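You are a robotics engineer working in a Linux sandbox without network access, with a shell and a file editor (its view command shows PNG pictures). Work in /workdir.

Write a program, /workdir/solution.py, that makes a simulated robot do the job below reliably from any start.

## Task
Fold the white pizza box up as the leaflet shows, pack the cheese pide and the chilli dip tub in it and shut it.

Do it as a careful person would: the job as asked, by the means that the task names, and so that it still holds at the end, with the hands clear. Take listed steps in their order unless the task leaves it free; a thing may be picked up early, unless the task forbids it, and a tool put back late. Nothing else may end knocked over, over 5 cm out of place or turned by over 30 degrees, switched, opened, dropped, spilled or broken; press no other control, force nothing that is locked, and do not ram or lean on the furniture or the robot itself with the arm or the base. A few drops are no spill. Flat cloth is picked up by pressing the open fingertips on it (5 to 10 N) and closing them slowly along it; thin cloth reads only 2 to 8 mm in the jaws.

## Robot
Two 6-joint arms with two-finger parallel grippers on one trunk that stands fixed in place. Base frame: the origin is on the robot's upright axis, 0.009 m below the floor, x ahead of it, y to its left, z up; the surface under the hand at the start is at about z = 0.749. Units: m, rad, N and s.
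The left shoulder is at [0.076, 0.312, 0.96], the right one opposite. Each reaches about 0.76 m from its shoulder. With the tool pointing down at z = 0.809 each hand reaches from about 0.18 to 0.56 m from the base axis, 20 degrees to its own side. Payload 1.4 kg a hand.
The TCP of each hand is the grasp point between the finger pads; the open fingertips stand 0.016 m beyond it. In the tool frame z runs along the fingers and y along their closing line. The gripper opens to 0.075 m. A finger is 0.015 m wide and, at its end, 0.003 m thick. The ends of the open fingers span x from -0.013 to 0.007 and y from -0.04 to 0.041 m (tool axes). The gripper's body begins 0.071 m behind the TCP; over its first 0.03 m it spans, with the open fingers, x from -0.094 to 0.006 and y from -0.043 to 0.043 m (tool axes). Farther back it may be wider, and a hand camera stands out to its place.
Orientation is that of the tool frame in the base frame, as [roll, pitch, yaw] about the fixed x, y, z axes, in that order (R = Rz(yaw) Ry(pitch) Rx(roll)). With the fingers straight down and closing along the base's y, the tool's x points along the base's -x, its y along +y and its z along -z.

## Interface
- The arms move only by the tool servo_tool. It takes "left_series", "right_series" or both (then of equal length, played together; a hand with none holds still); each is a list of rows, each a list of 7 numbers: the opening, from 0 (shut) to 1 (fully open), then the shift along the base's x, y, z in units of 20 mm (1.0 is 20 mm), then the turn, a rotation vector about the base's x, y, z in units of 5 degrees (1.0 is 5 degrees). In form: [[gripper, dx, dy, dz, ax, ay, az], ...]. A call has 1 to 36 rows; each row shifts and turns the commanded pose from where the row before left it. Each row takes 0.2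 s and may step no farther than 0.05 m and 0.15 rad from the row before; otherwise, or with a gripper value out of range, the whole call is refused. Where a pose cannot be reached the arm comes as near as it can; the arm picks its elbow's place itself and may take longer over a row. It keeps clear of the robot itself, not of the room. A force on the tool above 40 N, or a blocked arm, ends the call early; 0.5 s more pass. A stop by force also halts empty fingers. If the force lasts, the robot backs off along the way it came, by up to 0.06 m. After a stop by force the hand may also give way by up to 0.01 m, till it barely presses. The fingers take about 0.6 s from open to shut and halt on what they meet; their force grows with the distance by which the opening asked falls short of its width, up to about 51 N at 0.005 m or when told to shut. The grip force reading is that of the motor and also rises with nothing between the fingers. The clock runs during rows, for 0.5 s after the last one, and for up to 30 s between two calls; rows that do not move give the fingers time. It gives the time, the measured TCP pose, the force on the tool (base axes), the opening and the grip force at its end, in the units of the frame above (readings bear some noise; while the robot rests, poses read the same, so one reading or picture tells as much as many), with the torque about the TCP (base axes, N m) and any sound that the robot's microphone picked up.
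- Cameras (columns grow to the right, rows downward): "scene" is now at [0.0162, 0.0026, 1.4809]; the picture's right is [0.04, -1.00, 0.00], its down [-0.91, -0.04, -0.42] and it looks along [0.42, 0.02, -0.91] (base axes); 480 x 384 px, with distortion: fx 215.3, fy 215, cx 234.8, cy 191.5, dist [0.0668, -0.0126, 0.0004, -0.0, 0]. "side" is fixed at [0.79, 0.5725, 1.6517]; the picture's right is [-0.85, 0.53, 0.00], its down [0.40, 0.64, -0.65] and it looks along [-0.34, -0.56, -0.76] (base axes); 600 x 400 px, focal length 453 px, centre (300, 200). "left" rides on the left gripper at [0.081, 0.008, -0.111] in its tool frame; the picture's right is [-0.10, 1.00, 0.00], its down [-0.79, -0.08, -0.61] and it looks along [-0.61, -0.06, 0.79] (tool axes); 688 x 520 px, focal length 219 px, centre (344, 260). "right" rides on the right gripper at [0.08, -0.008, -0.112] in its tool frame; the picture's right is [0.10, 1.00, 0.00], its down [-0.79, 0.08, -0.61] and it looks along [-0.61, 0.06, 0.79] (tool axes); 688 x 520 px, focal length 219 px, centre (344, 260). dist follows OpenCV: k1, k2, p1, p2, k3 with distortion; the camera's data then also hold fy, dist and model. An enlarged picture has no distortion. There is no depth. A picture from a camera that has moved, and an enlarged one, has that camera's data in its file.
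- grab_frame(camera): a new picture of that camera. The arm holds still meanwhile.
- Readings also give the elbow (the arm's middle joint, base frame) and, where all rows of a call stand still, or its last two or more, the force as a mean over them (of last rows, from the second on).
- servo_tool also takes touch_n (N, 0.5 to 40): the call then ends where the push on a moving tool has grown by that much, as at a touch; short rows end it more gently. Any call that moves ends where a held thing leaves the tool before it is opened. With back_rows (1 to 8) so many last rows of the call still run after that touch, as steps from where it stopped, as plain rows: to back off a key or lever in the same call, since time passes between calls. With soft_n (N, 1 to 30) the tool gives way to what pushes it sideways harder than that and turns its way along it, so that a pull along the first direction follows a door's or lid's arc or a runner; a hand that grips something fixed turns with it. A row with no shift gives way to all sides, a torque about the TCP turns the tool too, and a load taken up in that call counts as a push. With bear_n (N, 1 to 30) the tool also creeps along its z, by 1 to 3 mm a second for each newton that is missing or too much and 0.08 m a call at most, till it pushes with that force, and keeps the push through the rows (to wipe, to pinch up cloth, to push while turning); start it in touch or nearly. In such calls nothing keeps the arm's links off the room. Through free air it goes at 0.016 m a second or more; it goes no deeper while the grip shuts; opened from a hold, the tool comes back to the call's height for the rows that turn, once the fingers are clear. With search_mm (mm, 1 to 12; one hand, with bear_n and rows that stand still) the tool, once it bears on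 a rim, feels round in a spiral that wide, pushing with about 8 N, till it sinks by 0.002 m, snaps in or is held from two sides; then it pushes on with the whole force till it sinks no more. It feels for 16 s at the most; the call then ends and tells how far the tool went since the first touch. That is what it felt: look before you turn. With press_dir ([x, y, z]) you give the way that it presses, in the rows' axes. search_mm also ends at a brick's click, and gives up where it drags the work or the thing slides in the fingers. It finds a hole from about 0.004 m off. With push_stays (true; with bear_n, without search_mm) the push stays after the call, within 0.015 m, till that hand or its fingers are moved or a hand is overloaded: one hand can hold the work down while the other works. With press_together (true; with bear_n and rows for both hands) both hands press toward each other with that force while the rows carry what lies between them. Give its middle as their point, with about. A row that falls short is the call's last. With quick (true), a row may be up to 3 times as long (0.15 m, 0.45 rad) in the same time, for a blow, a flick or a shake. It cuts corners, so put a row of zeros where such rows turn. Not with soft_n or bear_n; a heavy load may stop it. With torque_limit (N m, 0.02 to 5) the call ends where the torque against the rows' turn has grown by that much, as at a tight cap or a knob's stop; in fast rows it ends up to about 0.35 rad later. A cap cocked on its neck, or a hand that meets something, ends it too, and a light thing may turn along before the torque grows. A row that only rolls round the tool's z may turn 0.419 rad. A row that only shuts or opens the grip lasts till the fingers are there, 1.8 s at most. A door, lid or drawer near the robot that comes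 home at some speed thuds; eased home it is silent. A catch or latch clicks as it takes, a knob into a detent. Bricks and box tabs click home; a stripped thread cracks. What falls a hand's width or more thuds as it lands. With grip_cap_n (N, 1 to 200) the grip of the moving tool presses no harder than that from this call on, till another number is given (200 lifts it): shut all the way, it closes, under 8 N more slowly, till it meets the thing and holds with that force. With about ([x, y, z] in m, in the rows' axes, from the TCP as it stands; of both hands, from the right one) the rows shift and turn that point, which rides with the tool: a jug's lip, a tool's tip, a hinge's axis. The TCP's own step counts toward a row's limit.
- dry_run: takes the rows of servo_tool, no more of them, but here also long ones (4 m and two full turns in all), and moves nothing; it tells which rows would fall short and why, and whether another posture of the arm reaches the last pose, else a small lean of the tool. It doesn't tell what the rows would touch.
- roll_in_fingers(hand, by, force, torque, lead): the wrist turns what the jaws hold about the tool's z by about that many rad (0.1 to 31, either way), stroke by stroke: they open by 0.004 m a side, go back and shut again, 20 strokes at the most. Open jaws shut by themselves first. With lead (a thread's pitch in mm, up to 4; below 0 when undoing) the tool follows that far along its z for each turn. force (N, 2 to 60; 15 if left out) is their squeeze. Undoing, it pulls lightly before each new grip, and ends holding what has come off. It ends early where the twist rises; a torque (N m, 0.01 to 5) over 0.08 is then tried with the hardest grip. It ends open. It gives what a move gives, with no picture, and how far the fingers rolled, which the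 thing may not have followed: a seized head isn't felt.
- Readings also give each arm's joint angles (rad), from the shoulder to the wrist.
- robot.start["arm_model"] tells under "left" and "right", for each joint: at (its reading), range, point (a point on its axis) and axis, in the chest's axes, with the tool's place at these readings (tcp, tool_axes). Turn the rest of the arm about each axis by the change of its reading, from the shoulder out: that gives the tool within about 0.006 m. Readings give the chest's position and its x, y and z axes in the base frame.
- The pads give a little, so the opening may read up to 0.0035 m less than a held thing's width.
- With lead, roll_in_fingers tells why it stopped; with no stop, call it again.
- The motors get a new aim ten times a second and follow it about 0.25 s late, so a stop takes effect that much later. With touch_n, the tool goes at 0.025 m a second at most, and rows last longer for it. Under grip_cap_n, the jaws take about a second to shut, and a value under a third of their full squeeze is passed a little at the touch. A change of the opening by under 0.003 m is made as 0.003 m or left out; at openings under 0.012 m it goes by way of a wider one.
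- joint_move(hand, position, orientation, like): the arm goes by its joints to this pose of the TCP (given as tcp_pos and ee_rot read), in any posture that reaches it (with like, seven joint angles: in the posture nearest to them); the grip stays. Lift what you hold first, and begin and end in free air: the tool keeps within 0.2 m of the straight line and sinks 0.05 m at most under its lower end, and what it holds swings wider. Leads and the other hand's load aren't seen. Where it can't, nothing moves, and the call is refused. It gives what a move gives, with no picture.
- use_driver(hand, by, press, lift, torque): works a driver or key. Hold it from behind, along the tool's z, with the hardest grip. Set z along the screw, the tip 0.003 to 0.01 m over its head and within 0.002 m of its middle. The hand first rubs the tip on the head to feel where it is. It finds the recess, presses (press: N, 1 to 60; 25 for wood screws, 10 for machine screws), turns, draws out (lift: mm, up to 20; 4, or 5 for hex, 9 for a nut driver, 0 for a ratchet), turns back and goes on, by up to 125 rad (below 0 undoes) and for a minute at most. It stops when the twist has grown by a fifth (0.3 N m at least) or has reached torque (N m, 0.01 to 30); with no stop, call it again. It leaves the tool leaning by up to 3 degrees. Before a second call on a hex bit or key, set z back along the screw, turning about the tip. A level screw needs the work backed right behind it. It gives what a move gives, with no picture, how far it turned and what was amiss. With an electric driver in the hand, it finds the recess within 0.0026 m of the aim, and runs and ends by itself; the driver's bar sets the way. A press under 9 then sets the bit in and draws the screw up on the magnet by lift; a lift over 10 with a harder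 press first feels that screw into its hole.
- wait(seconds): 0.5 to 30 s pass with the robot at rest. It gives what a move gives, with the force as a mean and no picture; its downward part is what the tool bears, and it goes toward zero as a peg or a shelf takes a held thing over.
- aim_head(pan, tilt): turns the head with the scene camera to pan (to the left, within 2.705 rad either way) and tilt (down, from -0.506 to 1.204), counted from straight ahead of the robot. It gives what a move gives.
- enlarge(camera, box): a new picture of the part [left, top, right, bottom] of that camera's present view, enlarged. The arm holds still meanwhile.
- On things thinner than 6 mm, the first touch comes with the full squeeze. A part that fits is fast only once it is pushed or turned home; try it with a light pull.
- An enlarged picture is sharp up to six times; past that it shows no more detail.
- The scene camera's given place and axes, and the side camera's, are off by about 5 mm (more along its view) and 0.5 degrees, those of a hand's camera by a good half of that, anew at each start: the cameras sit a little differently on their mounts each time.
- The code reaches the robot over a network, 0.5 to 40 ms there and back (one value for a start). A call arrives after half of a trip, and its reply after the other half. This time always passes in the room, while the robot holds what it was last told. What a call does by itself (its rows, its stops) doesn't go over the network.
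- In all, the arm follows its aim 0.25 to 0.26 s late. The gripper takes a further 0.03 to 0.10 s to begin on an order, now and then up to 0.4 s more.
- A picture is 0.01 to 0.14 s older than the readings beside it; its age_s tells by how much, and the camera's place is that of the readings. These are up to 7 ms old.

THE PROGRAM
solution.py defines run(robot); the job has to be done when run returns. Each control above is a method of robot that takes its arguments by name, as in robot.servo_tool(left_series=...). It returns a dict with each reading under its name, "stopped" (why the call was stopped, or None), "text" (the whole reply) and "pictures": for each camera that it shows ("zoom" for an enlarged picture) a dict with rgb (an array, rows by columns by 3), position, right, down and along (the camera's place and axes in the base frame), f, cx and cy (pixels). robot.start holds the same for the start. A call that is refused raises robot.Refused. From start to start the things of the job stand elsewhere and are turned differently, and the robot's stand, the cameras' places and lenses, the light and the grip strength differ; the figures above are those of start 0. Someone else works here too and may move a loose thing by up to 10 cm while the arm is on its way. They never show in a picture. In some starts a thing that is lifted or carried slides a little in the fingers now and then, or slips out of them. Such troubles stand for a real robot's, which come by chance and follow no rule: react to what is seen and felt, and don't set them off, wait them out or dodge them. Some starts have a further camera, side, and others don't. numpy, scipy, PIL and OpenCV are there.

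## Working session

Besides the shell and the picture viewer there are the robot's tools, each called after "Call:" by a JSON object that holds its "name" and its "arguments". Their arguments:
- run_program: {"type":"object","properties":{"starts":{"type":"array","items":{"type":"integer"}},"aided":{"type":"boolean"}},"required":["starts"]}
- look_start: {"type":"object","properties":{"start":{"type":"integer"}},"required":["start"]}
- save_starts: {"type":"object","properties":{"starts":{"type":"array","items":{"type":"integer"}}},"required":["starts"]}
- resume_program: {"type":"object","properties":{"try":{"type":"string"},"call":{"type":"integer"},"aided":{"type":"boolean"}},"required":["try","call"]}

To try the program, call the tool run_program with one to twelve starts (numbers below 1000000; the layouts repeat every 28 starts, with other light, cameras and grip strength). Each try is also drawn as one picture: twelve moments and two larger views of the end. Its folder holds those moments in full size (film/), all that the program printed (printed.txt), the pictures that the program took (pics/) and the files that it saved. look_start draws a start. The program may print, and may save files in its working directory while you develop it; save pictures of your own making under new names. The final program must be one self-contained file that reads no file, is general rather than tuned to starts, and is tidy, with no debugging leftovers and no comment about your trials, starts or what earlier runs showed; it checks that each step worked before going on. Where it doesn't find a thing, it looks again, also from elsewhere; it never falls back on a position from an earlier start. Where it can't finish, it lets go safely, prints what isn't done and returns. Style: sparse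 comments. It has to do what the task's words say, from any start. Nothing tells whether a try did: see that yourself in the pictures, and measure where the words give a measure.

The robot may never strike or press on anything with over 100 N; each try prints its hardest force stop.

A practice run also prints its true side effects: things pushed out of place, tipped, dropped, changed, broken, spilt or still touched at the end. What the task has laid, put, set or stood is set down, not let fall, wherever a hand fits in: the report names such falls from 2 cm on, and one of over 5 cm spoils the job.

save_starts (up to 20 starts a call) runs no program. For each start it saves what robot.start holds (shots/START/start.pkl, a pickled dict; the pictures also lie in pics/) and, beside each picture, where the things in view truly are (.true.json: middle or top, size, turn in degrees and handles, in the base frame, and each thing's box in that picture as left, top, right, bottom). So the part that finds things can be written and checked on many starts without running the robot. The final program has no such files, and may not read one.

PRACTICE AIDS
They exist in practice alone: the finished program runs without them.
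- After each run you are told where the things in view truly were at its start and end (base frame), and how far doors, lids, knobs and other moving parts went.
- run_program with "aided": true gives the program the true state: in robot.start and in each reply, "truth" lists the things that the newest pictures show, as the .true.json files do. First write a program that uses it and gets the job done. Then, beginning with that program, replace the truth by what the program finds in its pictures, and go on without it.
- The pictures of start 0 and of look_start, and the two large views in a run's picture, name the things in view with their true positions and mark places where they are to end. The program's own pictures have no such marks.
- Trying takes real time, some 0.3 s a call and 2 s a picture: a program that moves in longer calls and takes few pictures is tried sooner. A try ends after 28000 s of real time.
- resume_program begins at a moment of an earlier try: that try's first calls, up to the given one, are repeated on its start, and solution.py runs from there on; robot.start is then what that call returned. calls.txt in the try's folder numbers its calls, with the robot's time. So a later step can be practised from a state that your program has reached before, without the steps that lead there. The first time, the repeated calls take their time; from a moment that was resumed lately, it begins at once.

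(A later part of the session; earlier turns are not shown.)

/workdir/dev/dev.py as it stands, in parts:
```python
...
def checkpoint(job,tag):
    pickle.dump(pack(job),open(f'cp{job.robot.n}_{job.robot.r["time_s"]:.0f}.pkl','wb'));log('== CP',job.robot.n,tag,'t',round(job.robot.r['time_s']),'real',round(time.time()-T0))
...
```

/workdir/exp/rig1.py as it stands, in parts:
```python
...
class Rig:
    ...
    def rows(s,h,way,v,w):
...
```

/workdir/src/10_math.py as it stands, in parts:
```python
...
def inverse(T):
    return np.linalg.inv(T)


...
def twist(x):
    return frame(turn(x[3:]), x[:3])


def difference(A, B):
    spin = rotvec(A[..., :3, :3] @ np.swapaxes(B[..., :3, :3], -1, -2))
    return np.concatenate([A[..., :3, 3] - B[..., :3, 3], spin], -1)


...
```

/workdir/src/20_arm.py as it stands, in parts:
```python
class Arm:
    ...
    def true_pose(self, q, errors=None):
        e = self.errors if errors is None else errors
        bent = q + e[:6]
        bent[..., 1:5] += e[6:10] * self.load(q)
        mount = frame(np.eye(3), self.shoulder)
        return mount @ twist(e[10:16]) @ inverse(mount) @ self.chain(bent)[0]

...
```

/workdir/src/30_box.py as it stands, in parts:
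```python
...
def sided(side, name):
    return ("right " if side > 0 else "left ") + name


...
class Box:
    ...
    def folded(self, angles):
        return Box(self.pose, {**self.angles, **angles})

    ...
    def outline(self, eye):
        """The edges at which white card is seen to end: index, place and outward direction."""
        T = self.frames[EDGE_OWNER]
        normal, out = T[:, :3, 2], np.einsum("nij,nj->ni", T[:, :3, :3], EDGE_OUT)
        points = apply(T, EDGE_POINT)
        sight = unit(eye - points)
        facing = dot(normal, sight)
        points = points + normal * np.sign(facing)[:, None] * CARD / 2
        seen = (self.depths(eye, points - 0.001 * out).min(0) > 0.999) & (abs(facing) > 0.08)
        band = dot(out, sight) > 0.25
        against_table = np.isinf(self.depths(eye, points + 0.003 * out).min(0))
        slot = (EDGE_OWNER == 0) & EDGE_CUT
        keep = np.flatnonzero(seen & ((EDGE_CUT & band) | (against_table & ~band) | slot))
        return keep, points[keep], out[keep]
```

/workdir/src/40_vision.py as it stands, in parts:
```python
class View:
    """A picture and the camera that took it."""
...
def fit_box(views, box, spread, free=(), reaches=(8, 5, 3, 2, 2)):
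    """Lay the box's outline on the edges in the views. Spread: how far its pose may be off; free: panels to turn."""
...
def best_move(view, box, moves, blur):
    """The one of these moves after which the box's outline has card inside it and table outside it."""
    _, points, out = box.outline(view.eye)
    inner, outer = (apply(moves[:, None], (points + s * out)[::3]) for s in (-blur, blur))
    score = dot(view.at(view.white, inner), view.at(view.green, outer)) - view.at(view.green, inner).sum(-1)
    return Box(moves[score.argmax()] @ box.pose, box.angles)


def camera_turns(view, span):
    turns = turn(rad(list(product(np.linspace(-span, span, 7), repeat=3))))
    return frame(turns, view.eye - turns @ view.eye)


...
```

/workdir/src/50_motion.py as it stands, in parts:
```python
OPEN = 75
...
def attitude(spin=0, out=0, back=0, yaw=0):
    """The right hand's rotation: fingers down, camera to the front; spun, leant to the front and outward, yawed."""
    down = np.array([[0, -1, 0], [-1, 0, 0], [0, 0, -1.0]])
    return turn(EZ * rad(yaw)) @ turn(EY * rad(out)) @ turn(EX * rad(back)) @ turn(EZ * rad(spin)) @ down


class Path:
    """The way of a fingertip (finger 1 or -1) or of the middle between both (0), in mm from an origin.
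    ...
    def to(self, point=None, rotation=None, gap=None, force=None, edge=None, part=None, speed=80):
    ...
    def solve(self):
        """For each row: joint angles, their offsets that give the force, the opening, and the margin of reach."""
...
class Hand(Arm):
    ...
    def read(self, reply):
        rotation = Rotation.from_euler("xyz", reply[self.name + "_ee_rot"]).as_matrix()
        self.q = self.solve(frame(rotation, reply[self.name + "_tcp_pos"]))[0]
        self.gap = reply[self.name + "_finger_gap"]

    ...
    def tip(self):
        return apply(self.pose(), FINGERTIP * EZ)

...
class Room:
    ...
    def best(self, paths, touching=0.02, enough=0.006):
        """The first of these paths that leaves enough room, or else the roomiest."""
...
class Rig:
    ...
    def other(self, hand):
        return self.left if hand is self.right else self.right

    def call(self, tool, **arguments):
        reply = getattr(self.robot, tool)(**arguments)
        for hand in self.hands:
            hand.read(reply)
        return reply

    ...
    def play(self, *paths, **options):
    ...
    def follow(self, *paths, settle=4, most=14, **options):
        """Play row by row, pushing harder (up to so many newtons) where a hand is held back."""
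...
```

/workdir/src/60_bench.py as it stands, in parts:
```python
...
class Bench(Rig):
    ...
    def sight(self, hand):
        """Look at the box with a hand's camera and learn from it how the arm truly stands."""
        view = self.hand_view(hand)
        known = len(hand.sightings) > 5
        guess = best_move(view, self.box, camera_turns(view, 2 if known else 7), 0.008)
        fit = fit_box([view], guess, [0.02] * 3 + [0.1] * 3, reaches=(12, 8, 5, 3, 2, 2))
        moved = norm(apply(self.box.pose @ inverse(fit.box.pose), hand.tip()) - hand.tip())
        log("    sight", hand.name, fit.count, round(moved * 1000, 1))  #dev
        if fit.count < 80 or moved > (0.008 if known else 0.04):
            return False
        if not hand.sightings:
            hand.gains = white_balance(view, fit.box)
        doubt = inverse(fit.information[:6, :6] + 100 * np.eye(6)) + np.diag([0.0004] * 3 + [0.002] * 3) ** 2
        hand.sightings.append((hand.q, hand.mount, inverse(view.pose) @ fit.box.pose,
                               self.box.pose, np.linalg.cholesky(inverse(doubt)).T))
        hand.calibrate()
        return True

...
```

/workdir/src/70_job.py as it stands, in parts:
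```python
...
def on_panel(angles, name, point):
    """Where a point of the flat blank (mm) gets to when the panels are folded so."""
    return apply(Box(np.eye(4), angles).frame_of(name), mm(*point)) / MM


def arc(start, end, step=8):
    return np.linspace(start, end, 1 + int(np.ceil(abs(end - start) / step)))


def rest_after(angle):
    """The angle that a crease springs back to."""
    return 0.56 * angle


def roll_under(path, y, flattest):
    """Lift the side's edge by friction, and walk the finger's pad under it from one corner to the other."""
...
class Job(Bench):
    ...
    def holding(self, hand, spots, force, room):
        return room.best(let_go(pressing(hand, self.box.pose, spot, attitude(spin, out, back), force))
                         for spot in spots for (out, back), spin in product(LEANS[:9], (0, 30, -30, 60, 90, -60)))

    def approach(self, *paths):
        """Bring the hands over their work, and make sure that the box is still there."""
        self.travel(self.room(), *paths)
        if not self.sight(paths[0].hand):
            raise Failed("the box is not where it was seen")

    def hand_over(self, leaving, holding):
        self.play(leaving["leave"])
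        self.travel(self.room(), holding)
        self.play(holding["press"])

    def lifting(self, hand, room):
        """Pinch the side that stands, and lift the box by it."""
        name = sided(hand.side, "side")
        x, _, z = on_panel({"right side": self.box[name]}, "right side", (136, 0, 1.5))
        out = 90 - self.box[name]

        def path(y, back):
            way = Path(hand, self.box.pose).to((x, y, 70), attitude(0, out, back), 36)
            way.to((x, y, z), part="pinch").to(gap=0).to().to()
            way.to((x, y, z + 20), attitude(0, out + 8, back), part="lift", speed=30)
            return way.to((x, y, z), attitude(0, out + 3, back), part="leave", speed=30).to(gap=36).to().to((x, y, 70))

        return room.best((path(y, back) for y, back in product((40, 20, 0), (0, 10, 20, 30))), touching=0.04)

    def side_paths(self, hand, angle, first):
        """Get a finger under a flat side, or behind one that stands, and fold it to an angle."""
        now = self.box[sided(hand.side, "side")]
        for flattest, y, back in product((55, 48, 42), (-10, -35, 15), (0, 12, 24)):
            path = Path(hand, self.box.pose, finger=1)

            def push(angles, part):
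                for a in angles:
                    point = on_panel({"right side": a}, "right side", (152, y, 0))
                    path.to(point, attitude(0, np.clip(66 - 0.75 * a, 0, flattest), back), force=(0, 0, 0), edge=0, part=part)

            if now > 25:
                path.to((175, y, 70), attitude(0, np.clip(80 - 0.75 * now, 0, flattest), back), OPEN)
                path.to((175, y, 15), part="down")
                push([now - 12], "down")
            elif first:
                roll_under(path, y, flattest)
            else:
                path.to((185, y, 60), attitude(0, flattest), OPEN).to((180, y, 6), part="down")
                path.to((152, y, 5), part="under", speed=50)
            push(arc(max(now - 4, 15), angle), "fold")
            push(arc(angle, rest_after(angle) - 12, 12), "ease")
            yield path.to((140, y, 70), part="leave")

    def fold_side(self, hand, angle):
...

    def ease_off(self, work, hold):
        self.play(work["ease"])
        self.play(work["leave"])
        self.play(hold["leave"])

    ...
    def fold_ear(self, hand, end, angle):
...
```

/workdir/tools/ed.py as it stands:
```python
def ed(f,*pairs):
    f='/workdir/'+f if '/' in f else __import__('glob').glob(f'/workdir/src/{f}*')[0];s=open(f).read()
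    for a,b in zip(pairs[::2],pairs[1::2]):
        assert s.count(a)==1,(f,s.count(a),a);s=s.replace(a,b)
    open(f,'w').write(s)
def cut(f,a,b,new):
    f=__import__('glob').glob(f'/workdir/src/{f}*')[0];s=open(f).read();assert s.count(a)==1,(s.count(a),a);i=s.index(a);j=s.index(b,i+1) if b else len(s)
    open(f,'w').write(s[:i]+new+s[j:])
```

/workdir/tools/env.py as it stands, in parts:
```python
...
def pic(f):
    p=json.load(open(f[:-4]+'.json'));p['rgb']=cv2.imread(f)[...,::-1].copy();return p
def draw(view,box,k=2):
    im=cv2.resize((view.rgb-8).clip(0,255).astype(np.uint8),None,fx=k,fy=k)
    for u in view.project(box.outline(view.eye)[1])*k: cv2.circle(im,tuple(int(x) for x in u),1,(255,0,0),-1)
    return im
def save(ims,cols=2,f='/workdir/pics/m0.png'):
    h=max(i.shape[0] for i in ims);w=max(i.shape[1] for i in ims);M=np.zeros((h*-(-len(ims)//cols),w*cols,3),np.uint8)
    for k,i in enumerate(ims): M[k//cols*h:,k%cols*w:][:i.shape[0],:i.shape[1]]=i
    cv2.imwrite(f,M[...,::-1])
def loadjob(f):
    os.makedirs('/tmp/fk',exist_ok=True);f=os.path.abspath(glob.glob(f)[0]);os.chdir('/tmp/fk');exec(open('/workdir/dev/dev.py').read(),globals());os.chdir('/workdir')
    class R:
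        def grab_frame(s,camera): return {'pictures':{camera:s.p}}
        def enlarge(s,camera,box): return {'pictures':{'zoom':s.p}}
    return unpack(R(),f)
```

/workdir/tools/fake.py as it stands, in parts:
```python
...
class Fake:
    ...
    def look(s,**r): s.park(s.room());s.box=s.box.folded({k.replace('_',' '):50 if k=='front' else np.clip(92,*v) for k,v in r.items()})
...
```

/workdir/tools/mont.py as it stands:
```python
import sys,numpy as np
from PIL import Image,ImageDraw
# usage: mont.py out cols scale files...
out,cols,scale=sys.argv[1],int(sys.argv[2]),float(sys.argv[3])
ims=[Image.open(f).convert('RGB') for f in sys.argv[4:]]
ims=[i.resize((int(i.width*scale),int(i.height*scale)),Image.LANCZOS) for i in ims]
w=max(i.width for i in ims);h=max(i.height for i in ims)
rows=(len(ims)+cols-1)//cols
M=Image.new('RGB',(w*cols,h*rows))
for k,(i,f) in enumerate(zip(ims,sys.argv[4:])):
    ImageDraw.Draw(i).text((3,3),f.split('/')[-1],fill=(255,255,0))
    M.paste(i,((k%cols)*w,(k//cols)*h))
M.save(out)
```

Call:
{"name": "resume_program", "arguments": {"try": "021_start25", "call": 94, "aided": true}}

```text
start 25: the program ran to its end; ended at 353 s after 101 calls; force stops 0; side effects: none; picture: runs/023_start25/film.png
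truly, at the start (base frame, m): white pizza box middle [0.47, -0.112, 0.747], turned -96.0 degrees; cheese pide middle [0.39, 0.215, 0.763], turned -36.0 degrees; white pizza box inside top [0.471, -0.112, 0.749], turned -96.0 degrees; chilli dip tub middle [0.371, -0.325, 0.762], turned -95.0 degrees; white pizza box right front ear middle [0.359, -0.246, 0.747], turned to -0.0 degrees (shut 90.0, open 0.0); white pizza box left front ear middle [0.388, 0.041, 0.747], turned to -0.0 degrees (shut 90.0, open 0.0); white pizza box inner wall middle [0.325, -0.097, 0.747], turned to 0.0 degrees (shut 90.0, open 0.0); white pizza box right side middle [0.455, -0.256, 0.747], turned to 0.0 degrees (shut 90.0, open 0.0); white pizza box wall top middle [0.35, -0.1, 0.747], turned to -0.0 degrees (shut 90.0, open 0.0); white pizza box front wall middle [0.376, -0.103, 0.747], turned to -0.0 degrees (shut 90.0, open 0.0); white pizza box left side middle [0.484, 0.031, 0.747], turned to 0.0 degrees (shut 90.0, open 0.0); pide board middle [0.39, 0.215, 0.749], turned -124.0 degrees; white pizza box right back ear middle [0.548, -0.265, 0.747], turned to 0.0 degrees (shut 90.0, open 0.0); white pizza box back wall middle [0.563, -0.122, 0.747], turned to -0.0 degrees (shut 90.0, open 0.0); white pizza box left back ear middle [0.578, 0.021, 0.747], turned to 0.0 degrees (shut 90.0, open 0.0); white pizza box right lid wing middle [0.641, -0.265, 0.747], turned to 0.0 degrees (shut 90.0, open 0.0)
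truly, at the end (base frame, m): white pizza box middle [0.375, -0.079, 0.747], turned -95.0 degrees; cheese pide middle [0.39, 0.215, 0.763], turned -36.0 degrees; white pizza box inside top [0.377, -0.079, 0.749], turned -95.0 degrees; chilli dip tub middle [0.41, -0.376, 0.762], turned -96.0 degrees; white pizza box right side middle [0.363, -0.21, 0.767], turned to 62.9 degrees (shut 90.0, open 0.0); white pizza box front wall middle [0.281, -0.07, 0.747], turned to 0.6 degrees (shut 90.0, open 0.0); white pizza box right front ear middle [0.267, -0.201, 0.767], turned to 0.0 degrees (shut 90.0, open 0.0); white pizza box wall top middle [0.256, -0.068, 0.748], turned to -0.0 degrees (shut 90.0, open 0.0); white pizza box right back ear middle [0.457, -0.218, 0.767], turned to 0.0 degrees (shut 90.0, open 0.0); white pizza box inner wall middle [0.23, -0.065, 0.748], turned to -0.0 degrees (shut 90.0, open 0.0); white pizza box back wall middle [0.469, -0.087, 0.747], turned to -0.0 degrees (shut 90.0, open 0.0); white pizza box left side middle [0.388, 0.065, 0.748], turned to 1.3 degrees (shut 90.0, open 0.0); white pizza box left front ear middle [0.292, 0.074, 0.748], turned to 0.0 degrees (shut 90.0, open 0.0); white pizza box left back ear middle [0.482, 0.056, 0.748], turned to 0.2 degrees (shut 90.0, open 0.0); white pizza box right lid wing middle [0.548, -0.229, 0.747], turned to 0.0 degrees (shut 90.0, open 0.0); white pizza box lid middle [0.558, -0.095, 0.747], turned to 0.0 degrees (shut 90.0, open 0.0)
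truly, parts that move: white pizza box right front ear turns from 90 (shut) to 0 (open) degrees: -0 at the start, -0 to -0 on the way, 0 at the end; white pizza box left front ear turns from 90 (shut) to 0 (open) degrees: -0 at the start, -0 to -0 on the way, 0 at the end; white pizza box inner wall turns from 90 (shut) to 0 (open) degrees: 0 at the start, 0 to 0 on the way, -0 at the end; white pizza box right side turns from 90 (shut) to 0 (open) degrees: 0 at the start, 0 to 114.6 on the way, 62.9 at the end; white pizza box wall top turns from 90 (shut) to 0 (open) degrees: -0 at the start, -0 to -0 on the way, -0 at the end; white pizza box front wall turns from 90 (shut) to 0 (open) degrees: -0 at the start, -0 to 0.6 on the way, 0.6 at the end; white pizza box left side turns from 90 (shut) to 0 (open) degrees: 0 at the start, 0 to 2.9 on the way, 1.3 at the end; white pizza box right back ear turns from 90 (shut) to 0 (open) degrees: 0 at the start, 0 to 0 on the way, 0 at the end
```

```bash
cd /workdir && tools/lg 'plan|leave'
```

```text
#### 023_start25
resume /workdir/runs/021_start25/cp94_152.pkl
 sight right 365 0.5
 r.down (172 -7 1) e(1 3 8) F(-1 0 -6) l.press (143 -8 5) e(-2 2 2) F(0 0 -19) 
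 r.under (151 -12 6) e(-1 -2 0) F(-1 0 0) LS=3 box+[-1 0 6 0 3]
 l.press (8 2 6) e(-2 2 3) F(0 0 -25) RS=16 box+[ 1 0 -6 0 -3]
 r.fold (136 -6 27) e(-2 4 0) F(-1 1 2) RS=64
 r.ease (150 -10 11) e(0 0 0) F(1 0 1) RS=34
 look 119 467/467 [372. -79.] -95 [-4. -0.] RS=33/34
 r.down (149 -11 10) e(-1 -1 -1) F(0 0 0) l.press (6 -30 8) e(-4 0 5) F(0 0 -25) 
 r.fold (109 -10 31) e(-3 0 0) F(-4 1 -4) RS=115
 r.ease (143 -8 24) e(0 2 0) F(0 0 0) RS=61
 r.down (143 -13 21) e(0 -3 -2) F(0 0 0) l.press (6 -31 8) e(-4 -1 5) F(0 0 -25) 
 r.fold (113 -9 31) e(0 1 1) F(-4 0 -3) RS=108
 r.ease (143 -10 23) e(0 0 -1) F(0 0 1) RS=61
 r.down (143 -11 21) e(0 -1 -3) F(0 0 1) l.press (6 -30 8) e(-4 0 5) F(0 0 -26) 
 r.fold (114 -10 30) e(2 0 0) F(-4 0 -2) RS=107
 r.fold (114 -10 30) e(2 0 0) F(-4 0 -2) 
 r.ease (141 -9 25) e(-1 1 1) F(0 0 1) RS=61
 r.down (143 -14 19) e(0 -4 -5) F(1 0 1) l.press (6 -30 8) e(-4 0 5) F(0 0 -26) 
 r.fold (112 -10 31) e(-1 0 0) F(-4 -1 -1) RS=110
 r.fold (112 -10 31) e(0 0 0) F(-4 -1 -1) 
 r.fold (112 -10 31) e(0 0 0) F(-4 -1 -1) 
 r.fold (112 -10 31) e(0 0 0) F(-4 -1 -1) 
 r.fold (112 -10 31) e(0 0 0) F(-4 -1 -1) 
 r.fold (112 -10 31) e(0 0 0) F(-4 -1 -1) 
 r.fold (112 -10 31) e(0 0 0) F(-4 -1 -1) 
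 r.ease (143 -9 24) e(0 1 0) F(0 0 0) RS=63
```

```bash
cd /workdir && cat > /tmp/t.py <<'E'
exec(open('/workdir/tools/env.py').read())
job=loadjob('runs/021_start25/cp94*')
h=job.right
job.box=job.box.folded({'right side':79})
v=View(pic('runs/022_start25/pics/210_right.png'),gains=h.gains)
q=h.solve(v.given@inverse(h.mount))[0];v.pose=h.true_pose(q)@h.mount@twist(h.errors[16:])
g=best_move(v,job.box,camera_turns(v,2),0.008)
print(difference(g.pose,job.box.pose)*1000)
ims=[draw(v,job.box,1)]
for guess,sp,re in ((g,[0.02]*3+[0.1]*3,(12,8,5,3,2,2)),(job.box,[0.02]*3+[0.1]*3,(12,8,5,3,2,2)),(job.box,[0.005]*3+[0.02]*3,(6,4,3,2,2))):
    fit=fit_box([v],guess,sp,reaches=re);print(fit.count,difference(fit.box.pose,job.box.pose)*1000);ims.append(draw(v,fit.box,1))
save(ims)
E
python3 /tmp/t.py
```

```text
[-2.119  3.561  2.119 11.636  0.    11.636]
255 [-0.842  1.484  0.567  5.117 -0.873  1.76 ]
257 [-0.818  1.391  0.587  5.451 -0.785  1.892]
257 [-0.816  1.323  0.588  5.53  -0.692  2.226]
```

View /workdir/pics/m0.png

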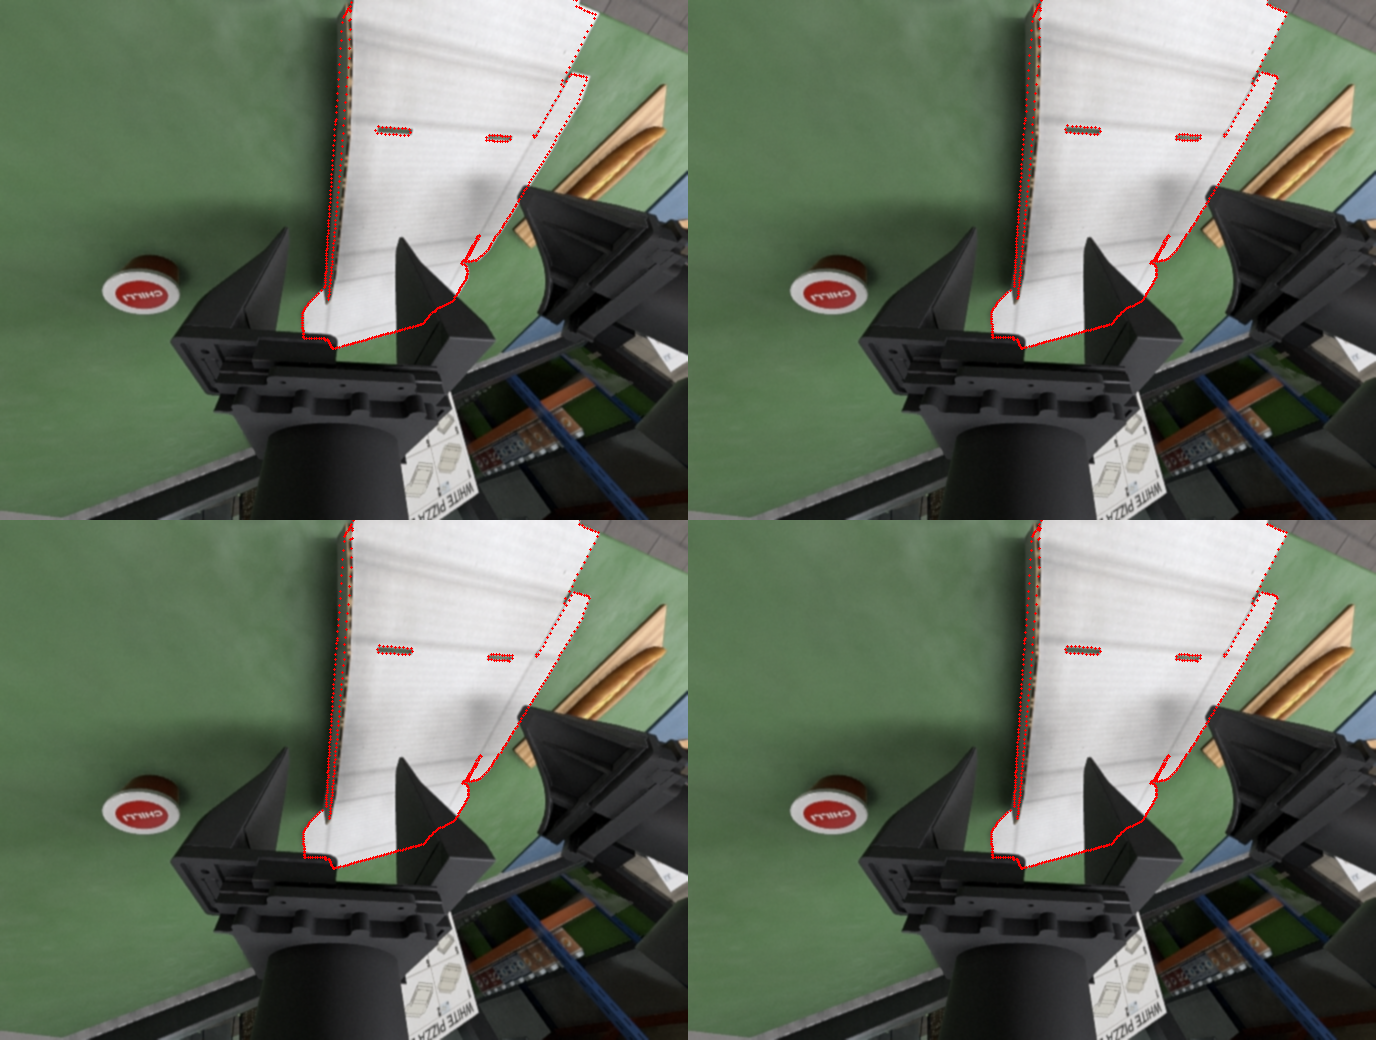

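```bash
cd /workdir && python3 - <<'E'
exec(open('tools/ed.py').read())
ed('60','''        guess = best_move(view, self.box, camera_turns(view, 2 if known else 7), 0.008)
        fit = fit_box([view], guess, [0.02] * 3 + [0.1] * 3, reaches=(12, 8, 5, 3, 2, 2))
''','''        guesses = self.box, best_move(view, self.box, camera_turns(view, 2 if known else 7), 0.008)
        fits = [fit_box([view], guess, [0.02] * 3 + [0.1] * 3, reaches=(12, 8, 5, 3, 2, 2)) for guess in guesses]
        fit = max(fits, key=lambda fit: fit.count)
''')
E
tools/build <<'E'
def script(job,resumed):
    job.fold_side(job.right,141)
    checkpoint(job,'one side')
    job.fold_side(job.left,141)
    checkpoint(job,'sides')
    job.fold_ear(job.right,'front',150)
    job.fold_ear(job.right,'back',170)
    job.fold_ear(job.left,'front',160)
    job.fold_ear(job.left,'back',160)
    checkpoint(job,'ears')
E
python3 tools/fake.py 25 runs/021_start25/cp94*; cat /tmp/fk/log.txt | grep -E "plan|why|ERR|CP"
```

```text
    plan right 9 #0
    plan left 8 #179
    plan left 17 #0
== CP 122 one side t 35 real 2
    plan left 10 #18
    plan right 11 #192
    plan right 7 #0
== CP 152 sides t 66 real 4
    plan right 13 #1
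    plan left 13 #138
    plan right 6 #11
    plan left 7 #104
    plan left 8 #0
    plan right 13 #30
    plan left 8 #4
    plan right 14 #20
== CP 238 ears t 176 real 7
```

Call:
{"name": "resume_program", "arguments": {"try": "021_start25", "call": 94, "aided": true}}

```text
start 25: the program ran to its end; ended at 267 s after 75 calls; force stops 0; side effects: none; picture: runs/024_start25/film.png
truly, at the start (base frame, m): white pizza box middle [0.47, -0.112, 0.747], turned -96.0 degrees; cheese pide middle [0.39, 0.215, 0.763], turned -36.0 degrees; white pizza box inside top [0.471, -0.112, 0.749], turned -96.0 degrees; chilli dip tub middle [0.371, -0.325, 0.762], turned -95.0 degrees; white pizza box right front ear middle [0.359, -0.246, 0.747], turned to -0.0 degrees (shut 90.0, open 0.0); white pizza box left front ear middle [0.388, 0.041, 0.747], turned to -0.0 degrees (shut 90.0, open 0.0); white pizza box inner wall middle [0.325, -0.097, 0.747], turned to 0.0 degrees (shut 90.0, open 0.0); white pizza box right side middle [0.455, -0.256, 0.747], turned to 0.0 degrees (shut 90.0, open 0.0); white pizza box wall top middle [0.35, -0.1, 0.747], turned to -0.0 degrees (shut 90.0, open 0.0); white pizza box front wall middle [0.376, -0.103, 0.747], turned to -0.0 degrees (shut 90.0, open 0.0); white pizza box left side middle [0.484, 0.031, 0.747], turned to 0.0 degrees (shut 90.0, open 0.0); pide board middle [0.39, 0.215, 0.749], turned -124.0 degrees; white pizza box right back ear middle [0.548, -0.265, 0.747], turned to 0.0 degrees (shut 90.0, open 0.0); white pizza box back wall middle [0.563, -0.122, 0.747], turned to -0.0 degrees (shut 90.0, open 0.0); white pizza box left back ear middle [0.578, 0.021, 0.747], turned to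 0.0 degrees (shut 90.0, open 0.0); white pizza box right lid wing middle [0.641, -0.265, 0.747], turned to 0.0 degrees (shut 90.0, open 0.0)
truly, at the end (base frame, m): white pizza box middle [0.375, -0.079, 0.747], turned -95.0 degrees; cheese pide middle [0.39, 0.215, 0.763], turned -36.0 degrees; white pizza box inside top [0.377, -0.079, 0.749], turned -95.0 degrees; chilli dip tub middle [0.41, -0.376, 0.762], turned -96.0 degrees; white pizza box right front ear middle [0.268, -0.199, 0.769], turned to -0.9 degrees (shut 90.0, open 0.0); white pizza box right side middle [0.364, -0.207, 0.769], turned to 72.2 degrees (shut 90.0, open 0.0); white pizza box front wall middle [0.281, -0.071, 0.747], turned to 0.2 degrees (shut 90.0, open 0.0); white pizza box back wall middle [0.469, -0.087, 0.747], turned to -0.0 degrees (shut 90.0, open 0.0); white pizza box left side middle [0.388, 0.064, 0.747], turned to 0.0 degrees (shut 90.0, open 0.0); white pizza box wall top middle [0.256, -0.069, 0.747], turned to -0.0 degrees (shut 90.0, open 0.0); white pizza box left back ear middle [0.481, 0.056, 0.747], turned to 0.2 degrees (shut 90.0, open 0.0); white pizza box left front ear middle [0.292, 0.073, 0.747], turned to 0.1 degrees (shut 90.0, open 0.0); white pizza box inner wall middle [0.23, -0.067, 0.748], turned to -0.0 degrees (shut 90.0, open 0.0); white pizza box right back ear middle [0.457, -0.216, 0.768], turned to -0.9 degrees (shut 90.0, open 0.0); white pizza box lid middle [0.558, -0.095, 0.747], turned to 0.0 degrees (shut 90.0, open 0.0); white pizza box left lid wing middle [0.572, 0.038, 0.748], turned to 1.2 degrees (shut 90.0, open 0.0)
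truly, parts that move: white pizza box right front ear turns from 90 (shut) to 0 (open) degrees: -0 at the start, -7.3 to -0 on the way, -0.9 at the end; white pizza box left front ear turns from 90 (shut) to 0 (open) degrees: -0 at the start, -0 to 0.1 on the way, 0.1 at the end; white pizza box inner wall turns from 90 (shut) to 0 (open) degrees: 0 at the start, 0 to 0 on the way, -0 at the end; white pizza box right side turns from 90 (shut) to 0 (open) degrees: 0 at the start, 0 to 138.2 on the way, 72.2 at the end; white pizza box wall top turns from 90 (shut) to 0 (open) degrees: -0 at the start, -0 to -0 on the way, -0 at the end; white pizza box front wall turns from 90 (shut) to 0 (open) degrees: -0 at the start, -0 to 0.6 on the way, 0.2 at the end; white pizza box left side turns from 90 (shut) to 0 (open) degrees: 0 at the start, 0 to 2.9 on the way, 0 at the end; white pizza box right back ear turns from 90 (shut) to 0 (open) degrees: 0 at the start, -7.2 to 0 on the way, -0.9 at the end
```

```bash
cd /workdir && tools/lg 'leave'
```

```text
#### 024_start25
resume /workdir/runs/021_start25/cp94_152.pkl
 plan right 9 #0
 plan left 8 #179
 plan left 17 #0
 sight right 367 1.0
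 r.down (172 -8 1) e(1 2 8) F(-1 0 -6) l.press (144 -7 5) e(-1 3 2) F(0 0 -19) 
 r.under (151 -13 6) e(-1 -3 0) F(0 0 1) LS=3 box+[-1 0 6 0 3]
 l.press (33 1 7) e(-2 1 4) F(0 0 -25) RS=17 box+[ 0 0 -6 0 -3]
 r.fold (98 -9 23) e(-1 1 2) F(-6 0 -7) RS=138 RF=-7 RB=-7
 r.ease (135 -11 27) e(0 -1 -2) F(0 0 2) RS=78 RF=-1 RB=-1
 look 129 454/454 [372. -79.] -95 [-4. -1.] RS=77/78
== CP 129 one side t 207 real 51
 plan left 10 #18
 plan right 11 #192
 plan right 7 #0
 sight left 355 1.5
 l.down (181 -7 8) e(1 3 2) F(-1 0 0) r.pinch (124 41 16) e(-1 1 1) F(0 0 0) g2 
 r.lift (125 41 32) e(0 1 -4) F(1 0 2) g2 RS=66 box+[0 2 9 0 3]
 l.under (152 -9 5) e(0 1 0) F(-1 0 -1) 
 r.press (32 0 4) e(-3 0 1) F(1 0 -24) 
 l.fold (99 -11 22) e(0 -1 0) F(0 0 0) 
 l.ease (135 -10 26) e(0 0 -3) F(0 0 1) 
 look 165 452/455 [372. -80.] -95 [-3. -1.] RS=72/72
== CP 165 sides t 255 real 96
 plan right 17 #1
 plan left 13 #30
 sight right 180 21.2
ERROR Failed('the box is not where it was seen') [('fold_ear', 1185), ('approach', 1083)]
```

```bash
cd /workdir && ls runs/024_start25/pics | tail -4; tail -5 runs/024_start25/calls.txt | cut -c1-200; cat > /tmp/t.py <<'E'
exec(open('/workdir/tools/env.py').read())
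job=loadjob('runs/024_start25/cp165*')
h=job.right
v=View(pic(sorted(glob.glob('runs/024_start25/pics/*right.png'))[-1]),gains=h.gains)
q=h.solve(v.given@inverse(h.mount))[0];v.pose=h.true_pose(q)@h.mount@twist(h.errors[16:])
print(q,h.gains)
g=best_move(v,job.box,camera_turns(v,2),0.008)
print(difference(g.pose,job.box.pose)*1000)
ims=[draw(v,job.box,1)]
for guess,sp,re in ((g,[0.02]*3+[0.1]*3,(12,8,5,3,2,2)),(job.box,[0.02]*3+[0.1]*3,(12,8,5,3,2,2)),(job.box,[0.005]*3+[0.02]*3,(6,4,3,2,2))):
    fit=fit_box([v],guess,sp,reaches=re);print(fit.count,difference(fit.box.pose,job.box.pose)*1000);ims.append(draw(v,fit.box,1))
save(ims[:2])
E
python3 /tmp/t.py
```

```text
200_zoom.json
200_zoom.png
205_right.json
205_right.png
165 255.0 s enlarge
166 260.6 s servo_tool
167 266.0 s servo_tool
168 267.0 s wait
169 267.1 s grab_frame
[-0.569 -0.046  2.482  0.64   1.584  1.461] [1.005 0.988 1.008]
[ -2.815   1.436   0.718   0.    -11.636  23.271]
189 [  0.516  22.426 -13.532  13.812  -4.008   2.337]
159 [  3.036  17.856 -10.751   8.278 -23.574 -33.721]
195 [-0.153 -0.563  0.233  1.463 -2.361  1.956]
```

View /workdir/pics/m0.png

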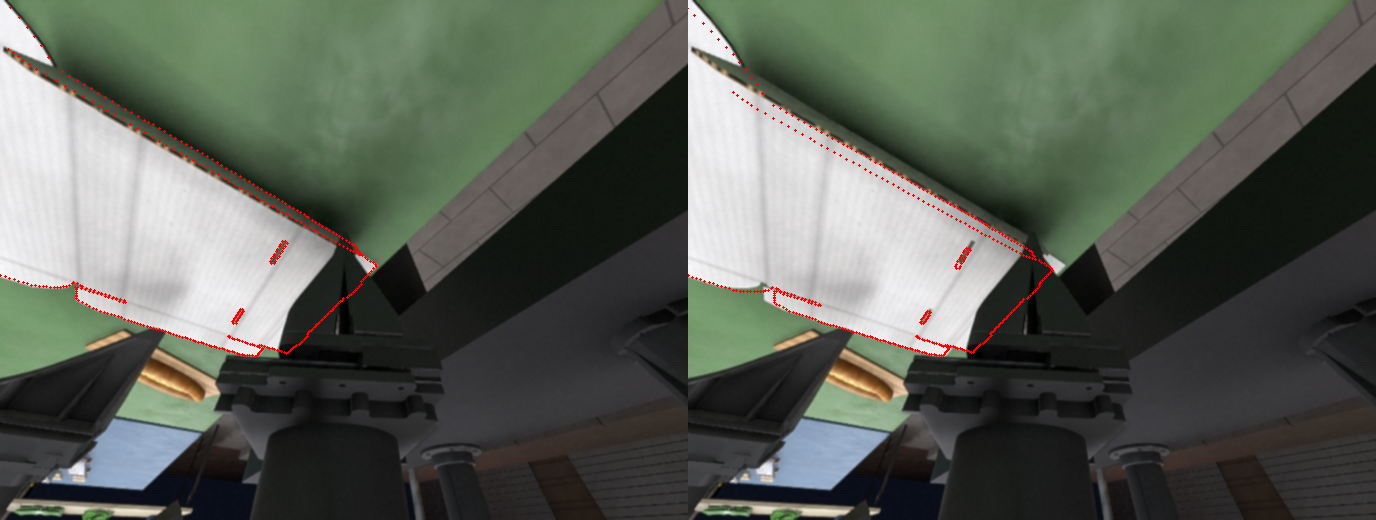

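```bash
cd /workdir && python3 - <<'E'
exec(open('tools/ed.py').read())
ed('60','''        guesses = self.box, best_move(view, self.box, camera_turns(view, 2 if known else 7), 0.008)
        fits = [fit_box([view], guess, [0.02] * 3 + [0.1] * 3, reaches=(12, 8, 5, 3, 2, 2)) for guess in guesses]
        fit = max(fits, key=lambda fit: fit.count)
''','''        guess = best_move(view, self.box, camera_turns(view, 7), 0.008)
        near = fit_box([view], self.box, [0.005] * 3 + [0.02] * 3, reaches=(6, 4, 3, 2, 2))
        far = fit_box([view], guess, [0.02] * 3 + [0.1] * 3, reaches=(12, 8, 5, 3, 2, 2))
        fit = far if far.count > (1.3 if known else 1) * near.count else near
''')
ed('30','''(abs(facing) > 0.08)
''','''(abs(facing) > 0.08)
        seen &= normal[:, 2] * np.sign(facing) > -0.1
''')
cut('70','    def lifting(','    def side_paths','')
cut('70','    def side_paths','    def ease_off','''    def side_paths(self, hand, angle):
        """Get a finger under a flat side, or behind one that stands, and fold it to an angle."""
        now = self.box[sided(hand.side, "side")]
        for flattest, y, back in product((55, 48, 42), (-10, -35, 15), (0, 12, 24)):
            path = Path(hand, self.box.pose, finger=1)

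            def push(angles, part):
                for a in angles:
                    point = on_panel({"right side": a}, "right side", (152, y, 0))
                    path.to(point, attitude(0, np.clip(66 - 0.75 * a, 0, flattest), back), force=(0, 0, 0), edge=0, part=part)

            if now > 25:
                path.to((175, y, 70), attitude(0, np.clip(80 - 0.75 * now, 0, flattest), back), OPEN)
                path.to((175, y, 15), part="down")
                push([now - 12], "down")
            else:
                roll_under(path, y, flattest)
            push(arc(max(now - 4, 15), angle), "fold")
            push(arc(angle, rest_after(angle) - 12, 12), "ease")
            yield path.to((140, y, 70), part="leave")

    def stopping(self, hand, y, room):
        """Keep the blank from sliding toward this hand, but leave it free to tip."""
        angle = self.box[sided(hand.side, "side")]
        if angle < 25:
            return self.holding(hand, [(145, y)], 18, room)

        def path(lean, back):
            way = Path(hand, self.box.pose).to((165, y, 70), attitude(0, lean + 90 - angle, back), 0)
            way.to((134, y, 3), part="press").to((127, y, 2), speed=20).to((127, y, 0), force=(0, 0, -9))
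            return way.to(force=(0, 0, 0), part="leave").to((140, y, 10)).to((165, y, 70))

        return room.best((path(*leans) for leans in product((24, 16, 32), (0, 12, 24))), touching=0.06)

    def fold_side(self, hand, angle):
        name, helper = sided(hand.side, "side"), self.other(hand)
        work = self.room(without=[name]).best(self.side_paths(hand, angle))
        room = self.room(work)
        hold = self.holding(helper, [(x, y) for x in (10, 35, 60) for y in (0, -30, 30)], 24, room)
        if self.box[name] > 25:
            self.approach(work, hold)
            self.play(work["down"], hold["press"])
        else:
            stop = self.stopping(helper, work.rows[0].point[1], room)
            self.approach(work, stop)
            self.play(work["down"], stop["press"])
            self.play(work["under"])
            self.hand_over(stop, hold)
        self.follow(work["fold"], settle=7, most=16)
        self.call("wait", seconds=10)
        self.ease_off(work, hold)
        self.look(**{name: (0, angle)})

''')
E
tools/build <<'E'
def script(job,resumed):
    job.fold_side(job.left,148)
    job.fold_side(job.right,148)
    checkpoint(job,'sides')
    job.fold_ear(job.right,'front',150)
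    job.fold_ear(job.right,'back',170)
    job.fold_ear(job.left,'front',160)
    job.fold_ear(job.left,'back',160)
    checkpoint(job,'ears')
E
python3 tools/fake.py 25 runs/024_start25/cp129*; cat /tmp/fk/log.txt | grep -E "plan|why|ERR|CP" | tr -s ' \n' ' '
```

```text
 plan left 10 #9 plan right 8 #192 plan right 12 #0 plan right 33 #0 plan left 8 #192 == CP 177 sides t 58 real 4 plan right 13 #1 plan left 13 #138 plan right 6 #11 plan left 7 #104 plan left 8 #0 plan right 13 #30 plan left 8 #4 plan right 14 #20 == CP 263 ears t 167 real 6 
```

Call:
{"name": "resume_program", "arguments": {"try": "024_start25", "call": 129, "aided": true}}

```text
start 25: the program ran to its end; ended at 467 s after 182 calls; force stops 0; side effects: none; picture: runs/025_start25/film.png
truly, at the start (base frame, m): white pizza box middle [0.47, -0.112, 0.747], turned -96.0 degrees; cheese pide middle [0.39, 0.215, 0.763], turned -36.0 degrees; white pizza box inside top [0.471, -0.112, 0.749], turned -96.0 degrees; chilli dip tub middle [0.371, -0.325, 0.762], turned -95.0 degrees; white pizza box right front ear middle [0.359, -0.246, 0.747], turned to -0.0 degrees (shut 90.0, open 0.0); white pizza box left front ear middle [0.388, 0.041, 0.747], turned to -0.0 degrees (shut 90.0, open 0.0); white pizza box inner wall middle [0.325, -0.097, 0.747], turned to 0.0 degrees (shut 90.0, open 0.0); white pizza box right side middle [0.455, -0.256, 0.747], turned to 0.0 degrees (shut 90.0, open 0.0); white pizza box wall top middle [0.35, -0.1, 0.747], turned to -0.0 degrees (shut 90.0, open 0.0); white pizza box front wall middle [0.376, -0.103, 0.747], turned to -0.0 degrees (shut 90.0, open 0.0); white pizza box left side middle [0.484, 0.031, 0.747], turned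 to 0.0 degrees (shut 90.0, open 0.0); pide board middle [0.39, 0.215, 0.749], turned -124.0 degrees; white pizza box right back ear middle [0.548, -0.265, 0.747], turned to 0.0 degrees (shut 90.0, open 0.0); white pizza box back wall middle [0.563, -0.122, 0.747], turned to -0.0 degrees (shut 90.0, open 0.0); white pizza box left back ear middle [0.578, 0.021, 0.747], turned to 0.0 degrees (shut 90.0, open 0.0); white pizza box right lid wing middle [0.641, -0.265, 0.747], turned to 0.0 degrees (shut 90.0, open 0.0)
truly, at the end (base frame, m): white pizza box middle [0.38, -0.089, 0.747], turned -105.0 degrees; cheese pide middle [0.39, 0.215, 0.763], turned -36.0 degrees; white pizza box inside top [0.381, -0.09, 0.749], turned -105.0 degrees; chilli dip tub middle [0.41, -0.376, 0.762], turned -96.0 degrees; white pizza box right front ear middle [0.255, -0.185, 0.77], turned to -1.5 degrees (shut 90.0, open 0.0); white pizza box right side middle [0.348, -0.208, 0.77], turned to 86.0 degrees (shut 90.0, open 0.0); white pizza box right back ear middle [0.439, -0.232, 0.77], turned to 0.2 degrees (shut 90.0, open 0.0); pide board middle [0.39, 0.215, 0.749], turned -124.0 degrees; white pizza box right lid wing middle [0.526, -0.266, 0.747], turned to 0.8 degrees (shut 90.0, open 0.0)
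truly, parts that move: white pizza box right front ear turns from 90 (shut) to 0 (open) degrees: -0 at the start, -23.4 to 10 on the way, -1.5 at the end; white pizza box left front ear turns from 90 (shut) to 0 (open) degrees: -0 at the start, -13.6 to 19.6 on the way, 6.7 at the end; white pizza box inner wall turns from 90 (shut) to 0 (open) degrees: 0 at the start, 0 to 3.7 on the way, 0.2 at the end; white pizza box right side turns from 90 (shut) to 0 (open) degrees: 0 at the start, 0 to 144.3 on the way, 86 at the end; white pizza box wall top turns from 90 (shut) to 0 (open) degrees: -0 at the start, -0.2 to 2.1 on the way, -0.2 at the end; white pizza box front wall turns from 90 (shut) to 0 (open) degrees: -0 at the start, -7.6 to 1.2 on the way, 0.3 at the end; white pizza box left side turns from 90 (shut) to 0 (open) degrees: 0 at the start, 0 to 141 on the way, 83.8 at the end; white pizza box right back ear turns from 90 (shut) to 0 (open) degrees: 0 at the start, -23.3 to 12.7 on the way, 0.2 at the end
```

```bash
cd /workdir && tools/lg 'leave|plan'
```

```text
#### 025_start25
resume /workdir/runs/024_start25/cp129_207.pkl
 sight left 316 0.8
 l.down (172 -7 1) e(1 3 8) F(-1 0 -4) r.press (128 -8 2) e(1 2 2) F(-1 0 -10) 
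 l.under (151 -11 7) e(-1 -1 1) F(0 -1 0) box+[ 2 -3 7 0 3]
 r.press (32 0 4) e(-3 0 1) F(1 0 -24) LS=16 box+[ 0 -1 -7 0 -3]
 l.fold (94 -8 21) e(-2 2 2) F(-5 -5 -12) LS=141 LF=-14 LB=-14
 l.ease (134 -11 26) e(1 -1 -4) F(0 0 1) LS=84 LF=-1 LB=-1
 look 169 399/419 [372. -84.] -95 [-4. -1.] RS=77/77 LS=82/84
 sight right 190 0.3
 r.down (136 -12 26) e(0 -2 -2) F(1 0 1) l.press (32 2 7) e(-3 2 4) F(0 0 -26) 
 r.fold (98 -11 20) e(2 -1 1) F(-8 1 -13) RS=144 RF=-22 RB=-22
 r.ease (133 -11 28) e(0 -1 -2) F(1 0 2) RS=86 RF=-10 RB=-10
 look 197 372/420 [372. -84.] -95 [-4. -1.] RS=85/86 LS=82/84
== CP 197 sides t 319 real 151
 sight right 167 0.7
 r.down (155 -89 26) e(4 2 4) F(-1 1 -5) l.press (27 3 6) e(-3 3 3) F(0 0 -14) RS=77 RF=-7
 r.fold (102 -57 19) e(3 -13 -3) F(-1 -1 -1) RS=127 RF=-2 box+[ 9 11 0 -3 0]
 r.ease (98 -76 22) e(7 5 0) F(-1 -2 2) RF=1
 look 225 379/417 [381. -75.] -98 [-3. -1.] RS=85/86 LS=82/84
 sight right 276 1.6
 r.down (151 93 27) e(0 2 5) F(0 0 -2) l.press (26 2 6) e(-4 2 3) F(0 0 -14) RS=84 RB=-8
 r.fold (110 32 22) e(1 -5 0) F(-1 1 1) RS=125 RF=-2 RB=-2 box+[-4 8 0 1 0]
 r.ease (97 65 26) e(8 -4 4) F(-1 0 -2) RS=132
 look 253 384/415 [378. -68.] -98 [-3. -1.] RS=85/86 LS=82/84
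 sight left 123 1.6
 l.down (151 -88 23) e(-1 2 1) F(0 0 0) r.press (28 3 4) e(-2 3 1) F(0 0 -14) 
 l.fold (124 -69 22) e(19 -30 0) F(-3 8 -6) LS=96 LF=19 box+[ 20 -19 0 -9 0]
 l.ease (120 -68 24) e(28 6 2) F(-4 -2 0) 
 look 283 388/411 [395. -83.] -106 [-3. -1.] RS=85/86 LS=83/84 LF=6/7
 sight left 167 1.9
 l.down (150 92 25) e(-2 2 3) F(0 1 -1) r.press (26 2 4) e(-4 2 1) F(1 0 -13) 
 l.fold (106 62 39) e(1 22 17) F(-3 -6 -6) LS=100 LB=14 box+[-20 -9 0 1 0]
 l.ease (109 67 35) e(18 -8 13) F(-2 2 -5) LB=12
 look 311 377/409 [376. -90.] -105 [-4. -1.] RS=85/86 LS=83/84 LF=6/7
== CP 311 ears t 467 real 276
```

```bash
cd /workdir && awk '/CP 197/{f=1} f' runs/025_start25/fine.txt | grep -v plan | sed 's/  */ /g' | sed -n '3,22p;52,72p'; python3 tools/mont.py pics/m0.png 3 0.9 runs/025_start25/film/0[7-9]* 
```

```text
 r.down (155 -89 26) e(4 2 4) F(-1 1 -5) l.press (27 3 6) e(-3 3 3) F(0 0 -14) RS=77 RF=-7
 0 r.fold (154 -89 27) e(7 6 5) F(-1 0 -4) RF=-6
 1 r.fold (143 -88 28) e(4 12 6) F(-2 -1 -8) RS=88 RF=-2
 2 r.fold (129 -99 22) e(-3 3 0) F(-1 -1 -4) RS=100 RF=10
 3 r.fold (128 -103 22) e(4 1 0) F(-2 -2 -3) RS=102 RF=10
 4 r.fold (124 -104 21) e(8 -2 -1) F(-3 -2 -3) RS=108 RF=10
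 5 r.fold (119 -106 21) e(11 -6 -1) F(-4 -3 -2) front=-4 RS=116 RF=10
 6 r.fold (117 -107 19) e(16 -11 -3) F(-5 -2 1) front=-5 inner=3 RS=122 RF=10 box+[-1 0 2 0 1]
 7 r.fold (116 -107 18) e(20 -18 -4) F(-7 -1 3) front=-6 inner=3 RS=126 RF=10 box+[-1 0 2 0 2]
 8 r.fold (101 -102 20) e(10 -20 -2) F(-5 2 1) front=-4 inner=2 RS=125 RF=8 box+[ 8 10 2 -3 1]
 9 r.fold (90 -69 28) e(0 5 6) F(-6 2 -5) RS=136 RF=-2 box+[ 9 11 0 -3 0]
 10 r.fold (89 -69 28) e(0 -3 6) F(-4 4 -10) RS=139 RF=-5 box+[ 9 11 0 -3 0]
 11 r.fold (93 -61 25) e(2 -4 3) F(-2 3 -7) RS=137 box+[ 9 11 0 -3 0]
 12 r.fold (102 -62 17) e(8 -12 -5) F(-2 2 -2) RS=135 RF=-3 box+[ 9 11 0 -3 0]
 13 r.fold (94 -31 25) e(-5 13 3) F(-2 1 -3) RS=135 RF=-2 box+[ 9 11 0 -3 0]
 14 r.fold (93 -31 25) e(-6 13 3) F(-2 0 -3) RS=135 RF=-2 box+[ 9 11 0 -3 0]
 15 r.fold (93 -31 24) e(-6 12 2) F(-2 -1 -2) RS=135 RF=-2 box+[ 9 11 0 -3 0]
 16 r.fold (94 -36 23) e(-5 7 1) F(-1 -2 -2) RS=134 RF=-2 box+[ 9 11 0 -3 0]
 17 r.fold (102 -57 19) e(3 -13 -3) F(-1 -1 -1) RS=127 RF=-2 box+[ 9 11 0 -3 0]
 r.fold (102 -57 19) e(3 -13 -3) F(-1 -1 -1) RS=127 RF=-2 box+[ 9 11 0 -3 0]
 look 253 384/415 [378. -68.] -98 [-3. -1.] RS=85/86 LS=82/84
 sight left 123 1.6
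 l.down (151 -88 23) e(-1 2 1) F(0 0 0) r.press (28 3 4) e(-2 3 1) F(0 0 -14) 
 0 l.fold (147 -92 23) e(-1 3 1) F(0 0 0) LF=1
 1 l.fold (142 -98 22) e(1 1 0) F(0 -1 1) LF=6
 2 l.fold (137 -103 22) e(3 -1 0) F(0 -1 1) LS=86 LF=9
 3 l.fold (129 -104 21) e(3 -1 -1) F(0 -1 1) LS=92 LF=13
 4 l.fold (121 -104 22) e(3 -2 0) F(-1 -1 1) LS=96 LF=18
 5 l.fold (122 -105 22) e(11 -5 0) F(-2 0 0) LS=96 LF=18
 6 l.fold (123 -105 22) e(19 -10 0) F(-4 1 -1) LS=97 LF=18
 7 l.fold (118 -105 22) e(20 -15 0) F(-6 2 -3) front=-4 LS=106 LF=18
 8 l.fold (113 -106 21) e(20 -23 -1) F(-6 4 -4) front=-8 rim=2 inner=4 LS=114 LF=19 box+[ 1 -1 3 0 2]
 9 l.fold (116 -105 20) e(24 -30 -2) F(-6 6 -5) front=-8 rim=2 inner=4 LS=114 LF=19 box+[ 1 -1 3 0 2]
 10 l.fold (114 -90 21) e(23 -23 -1) F(-5 6 -4) front=-7 rim=2 inner=3 LS=112 LF=19 box+[ 9 -11 2 -4 2]
 11 l.fold (115 -90 21) e(23 -31 -1) F(-5 7 -5) front=-7 rim=2 inner=3 LS=112 LF=19 box+[ 9 -11 2 -4 2]
 12 l.fold (118 -80 21) e(23 -28 -1) F(-5 7 -5) front=-5 inner=2 LS=107 LF=19 box+[ 15 -16 2 -7 1]
 13 l.fold (119 -78 21) e(19 -33 -1) F(-4 8 -6) front=-4 LS=105 LF=19 box+[ 16 -17 1 -7 1]
 14 l.fold (125 -70 22) e(20 -30 0) F(-3 8 -6) LS=96 LF=19 box+[ 20 -19 0 -9 0]
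 15 l.fold (124 -70 22) e(19 -30 0) F(-3 8 -6) LS=96 LF=19 box+[ 20 -19 0 -9 0]
 16 l.fold (124 -70 22) e(19 -30 0) F(-3 8 -6) LS=96 LF=19 box+[ 20 -19 0 -9 0]
 17 l.fold (124 -70 22) e(19 -30 0) F(-3 8 -6) LS=96 LF=19 box+[ 20 -19 0 -9 0]
```

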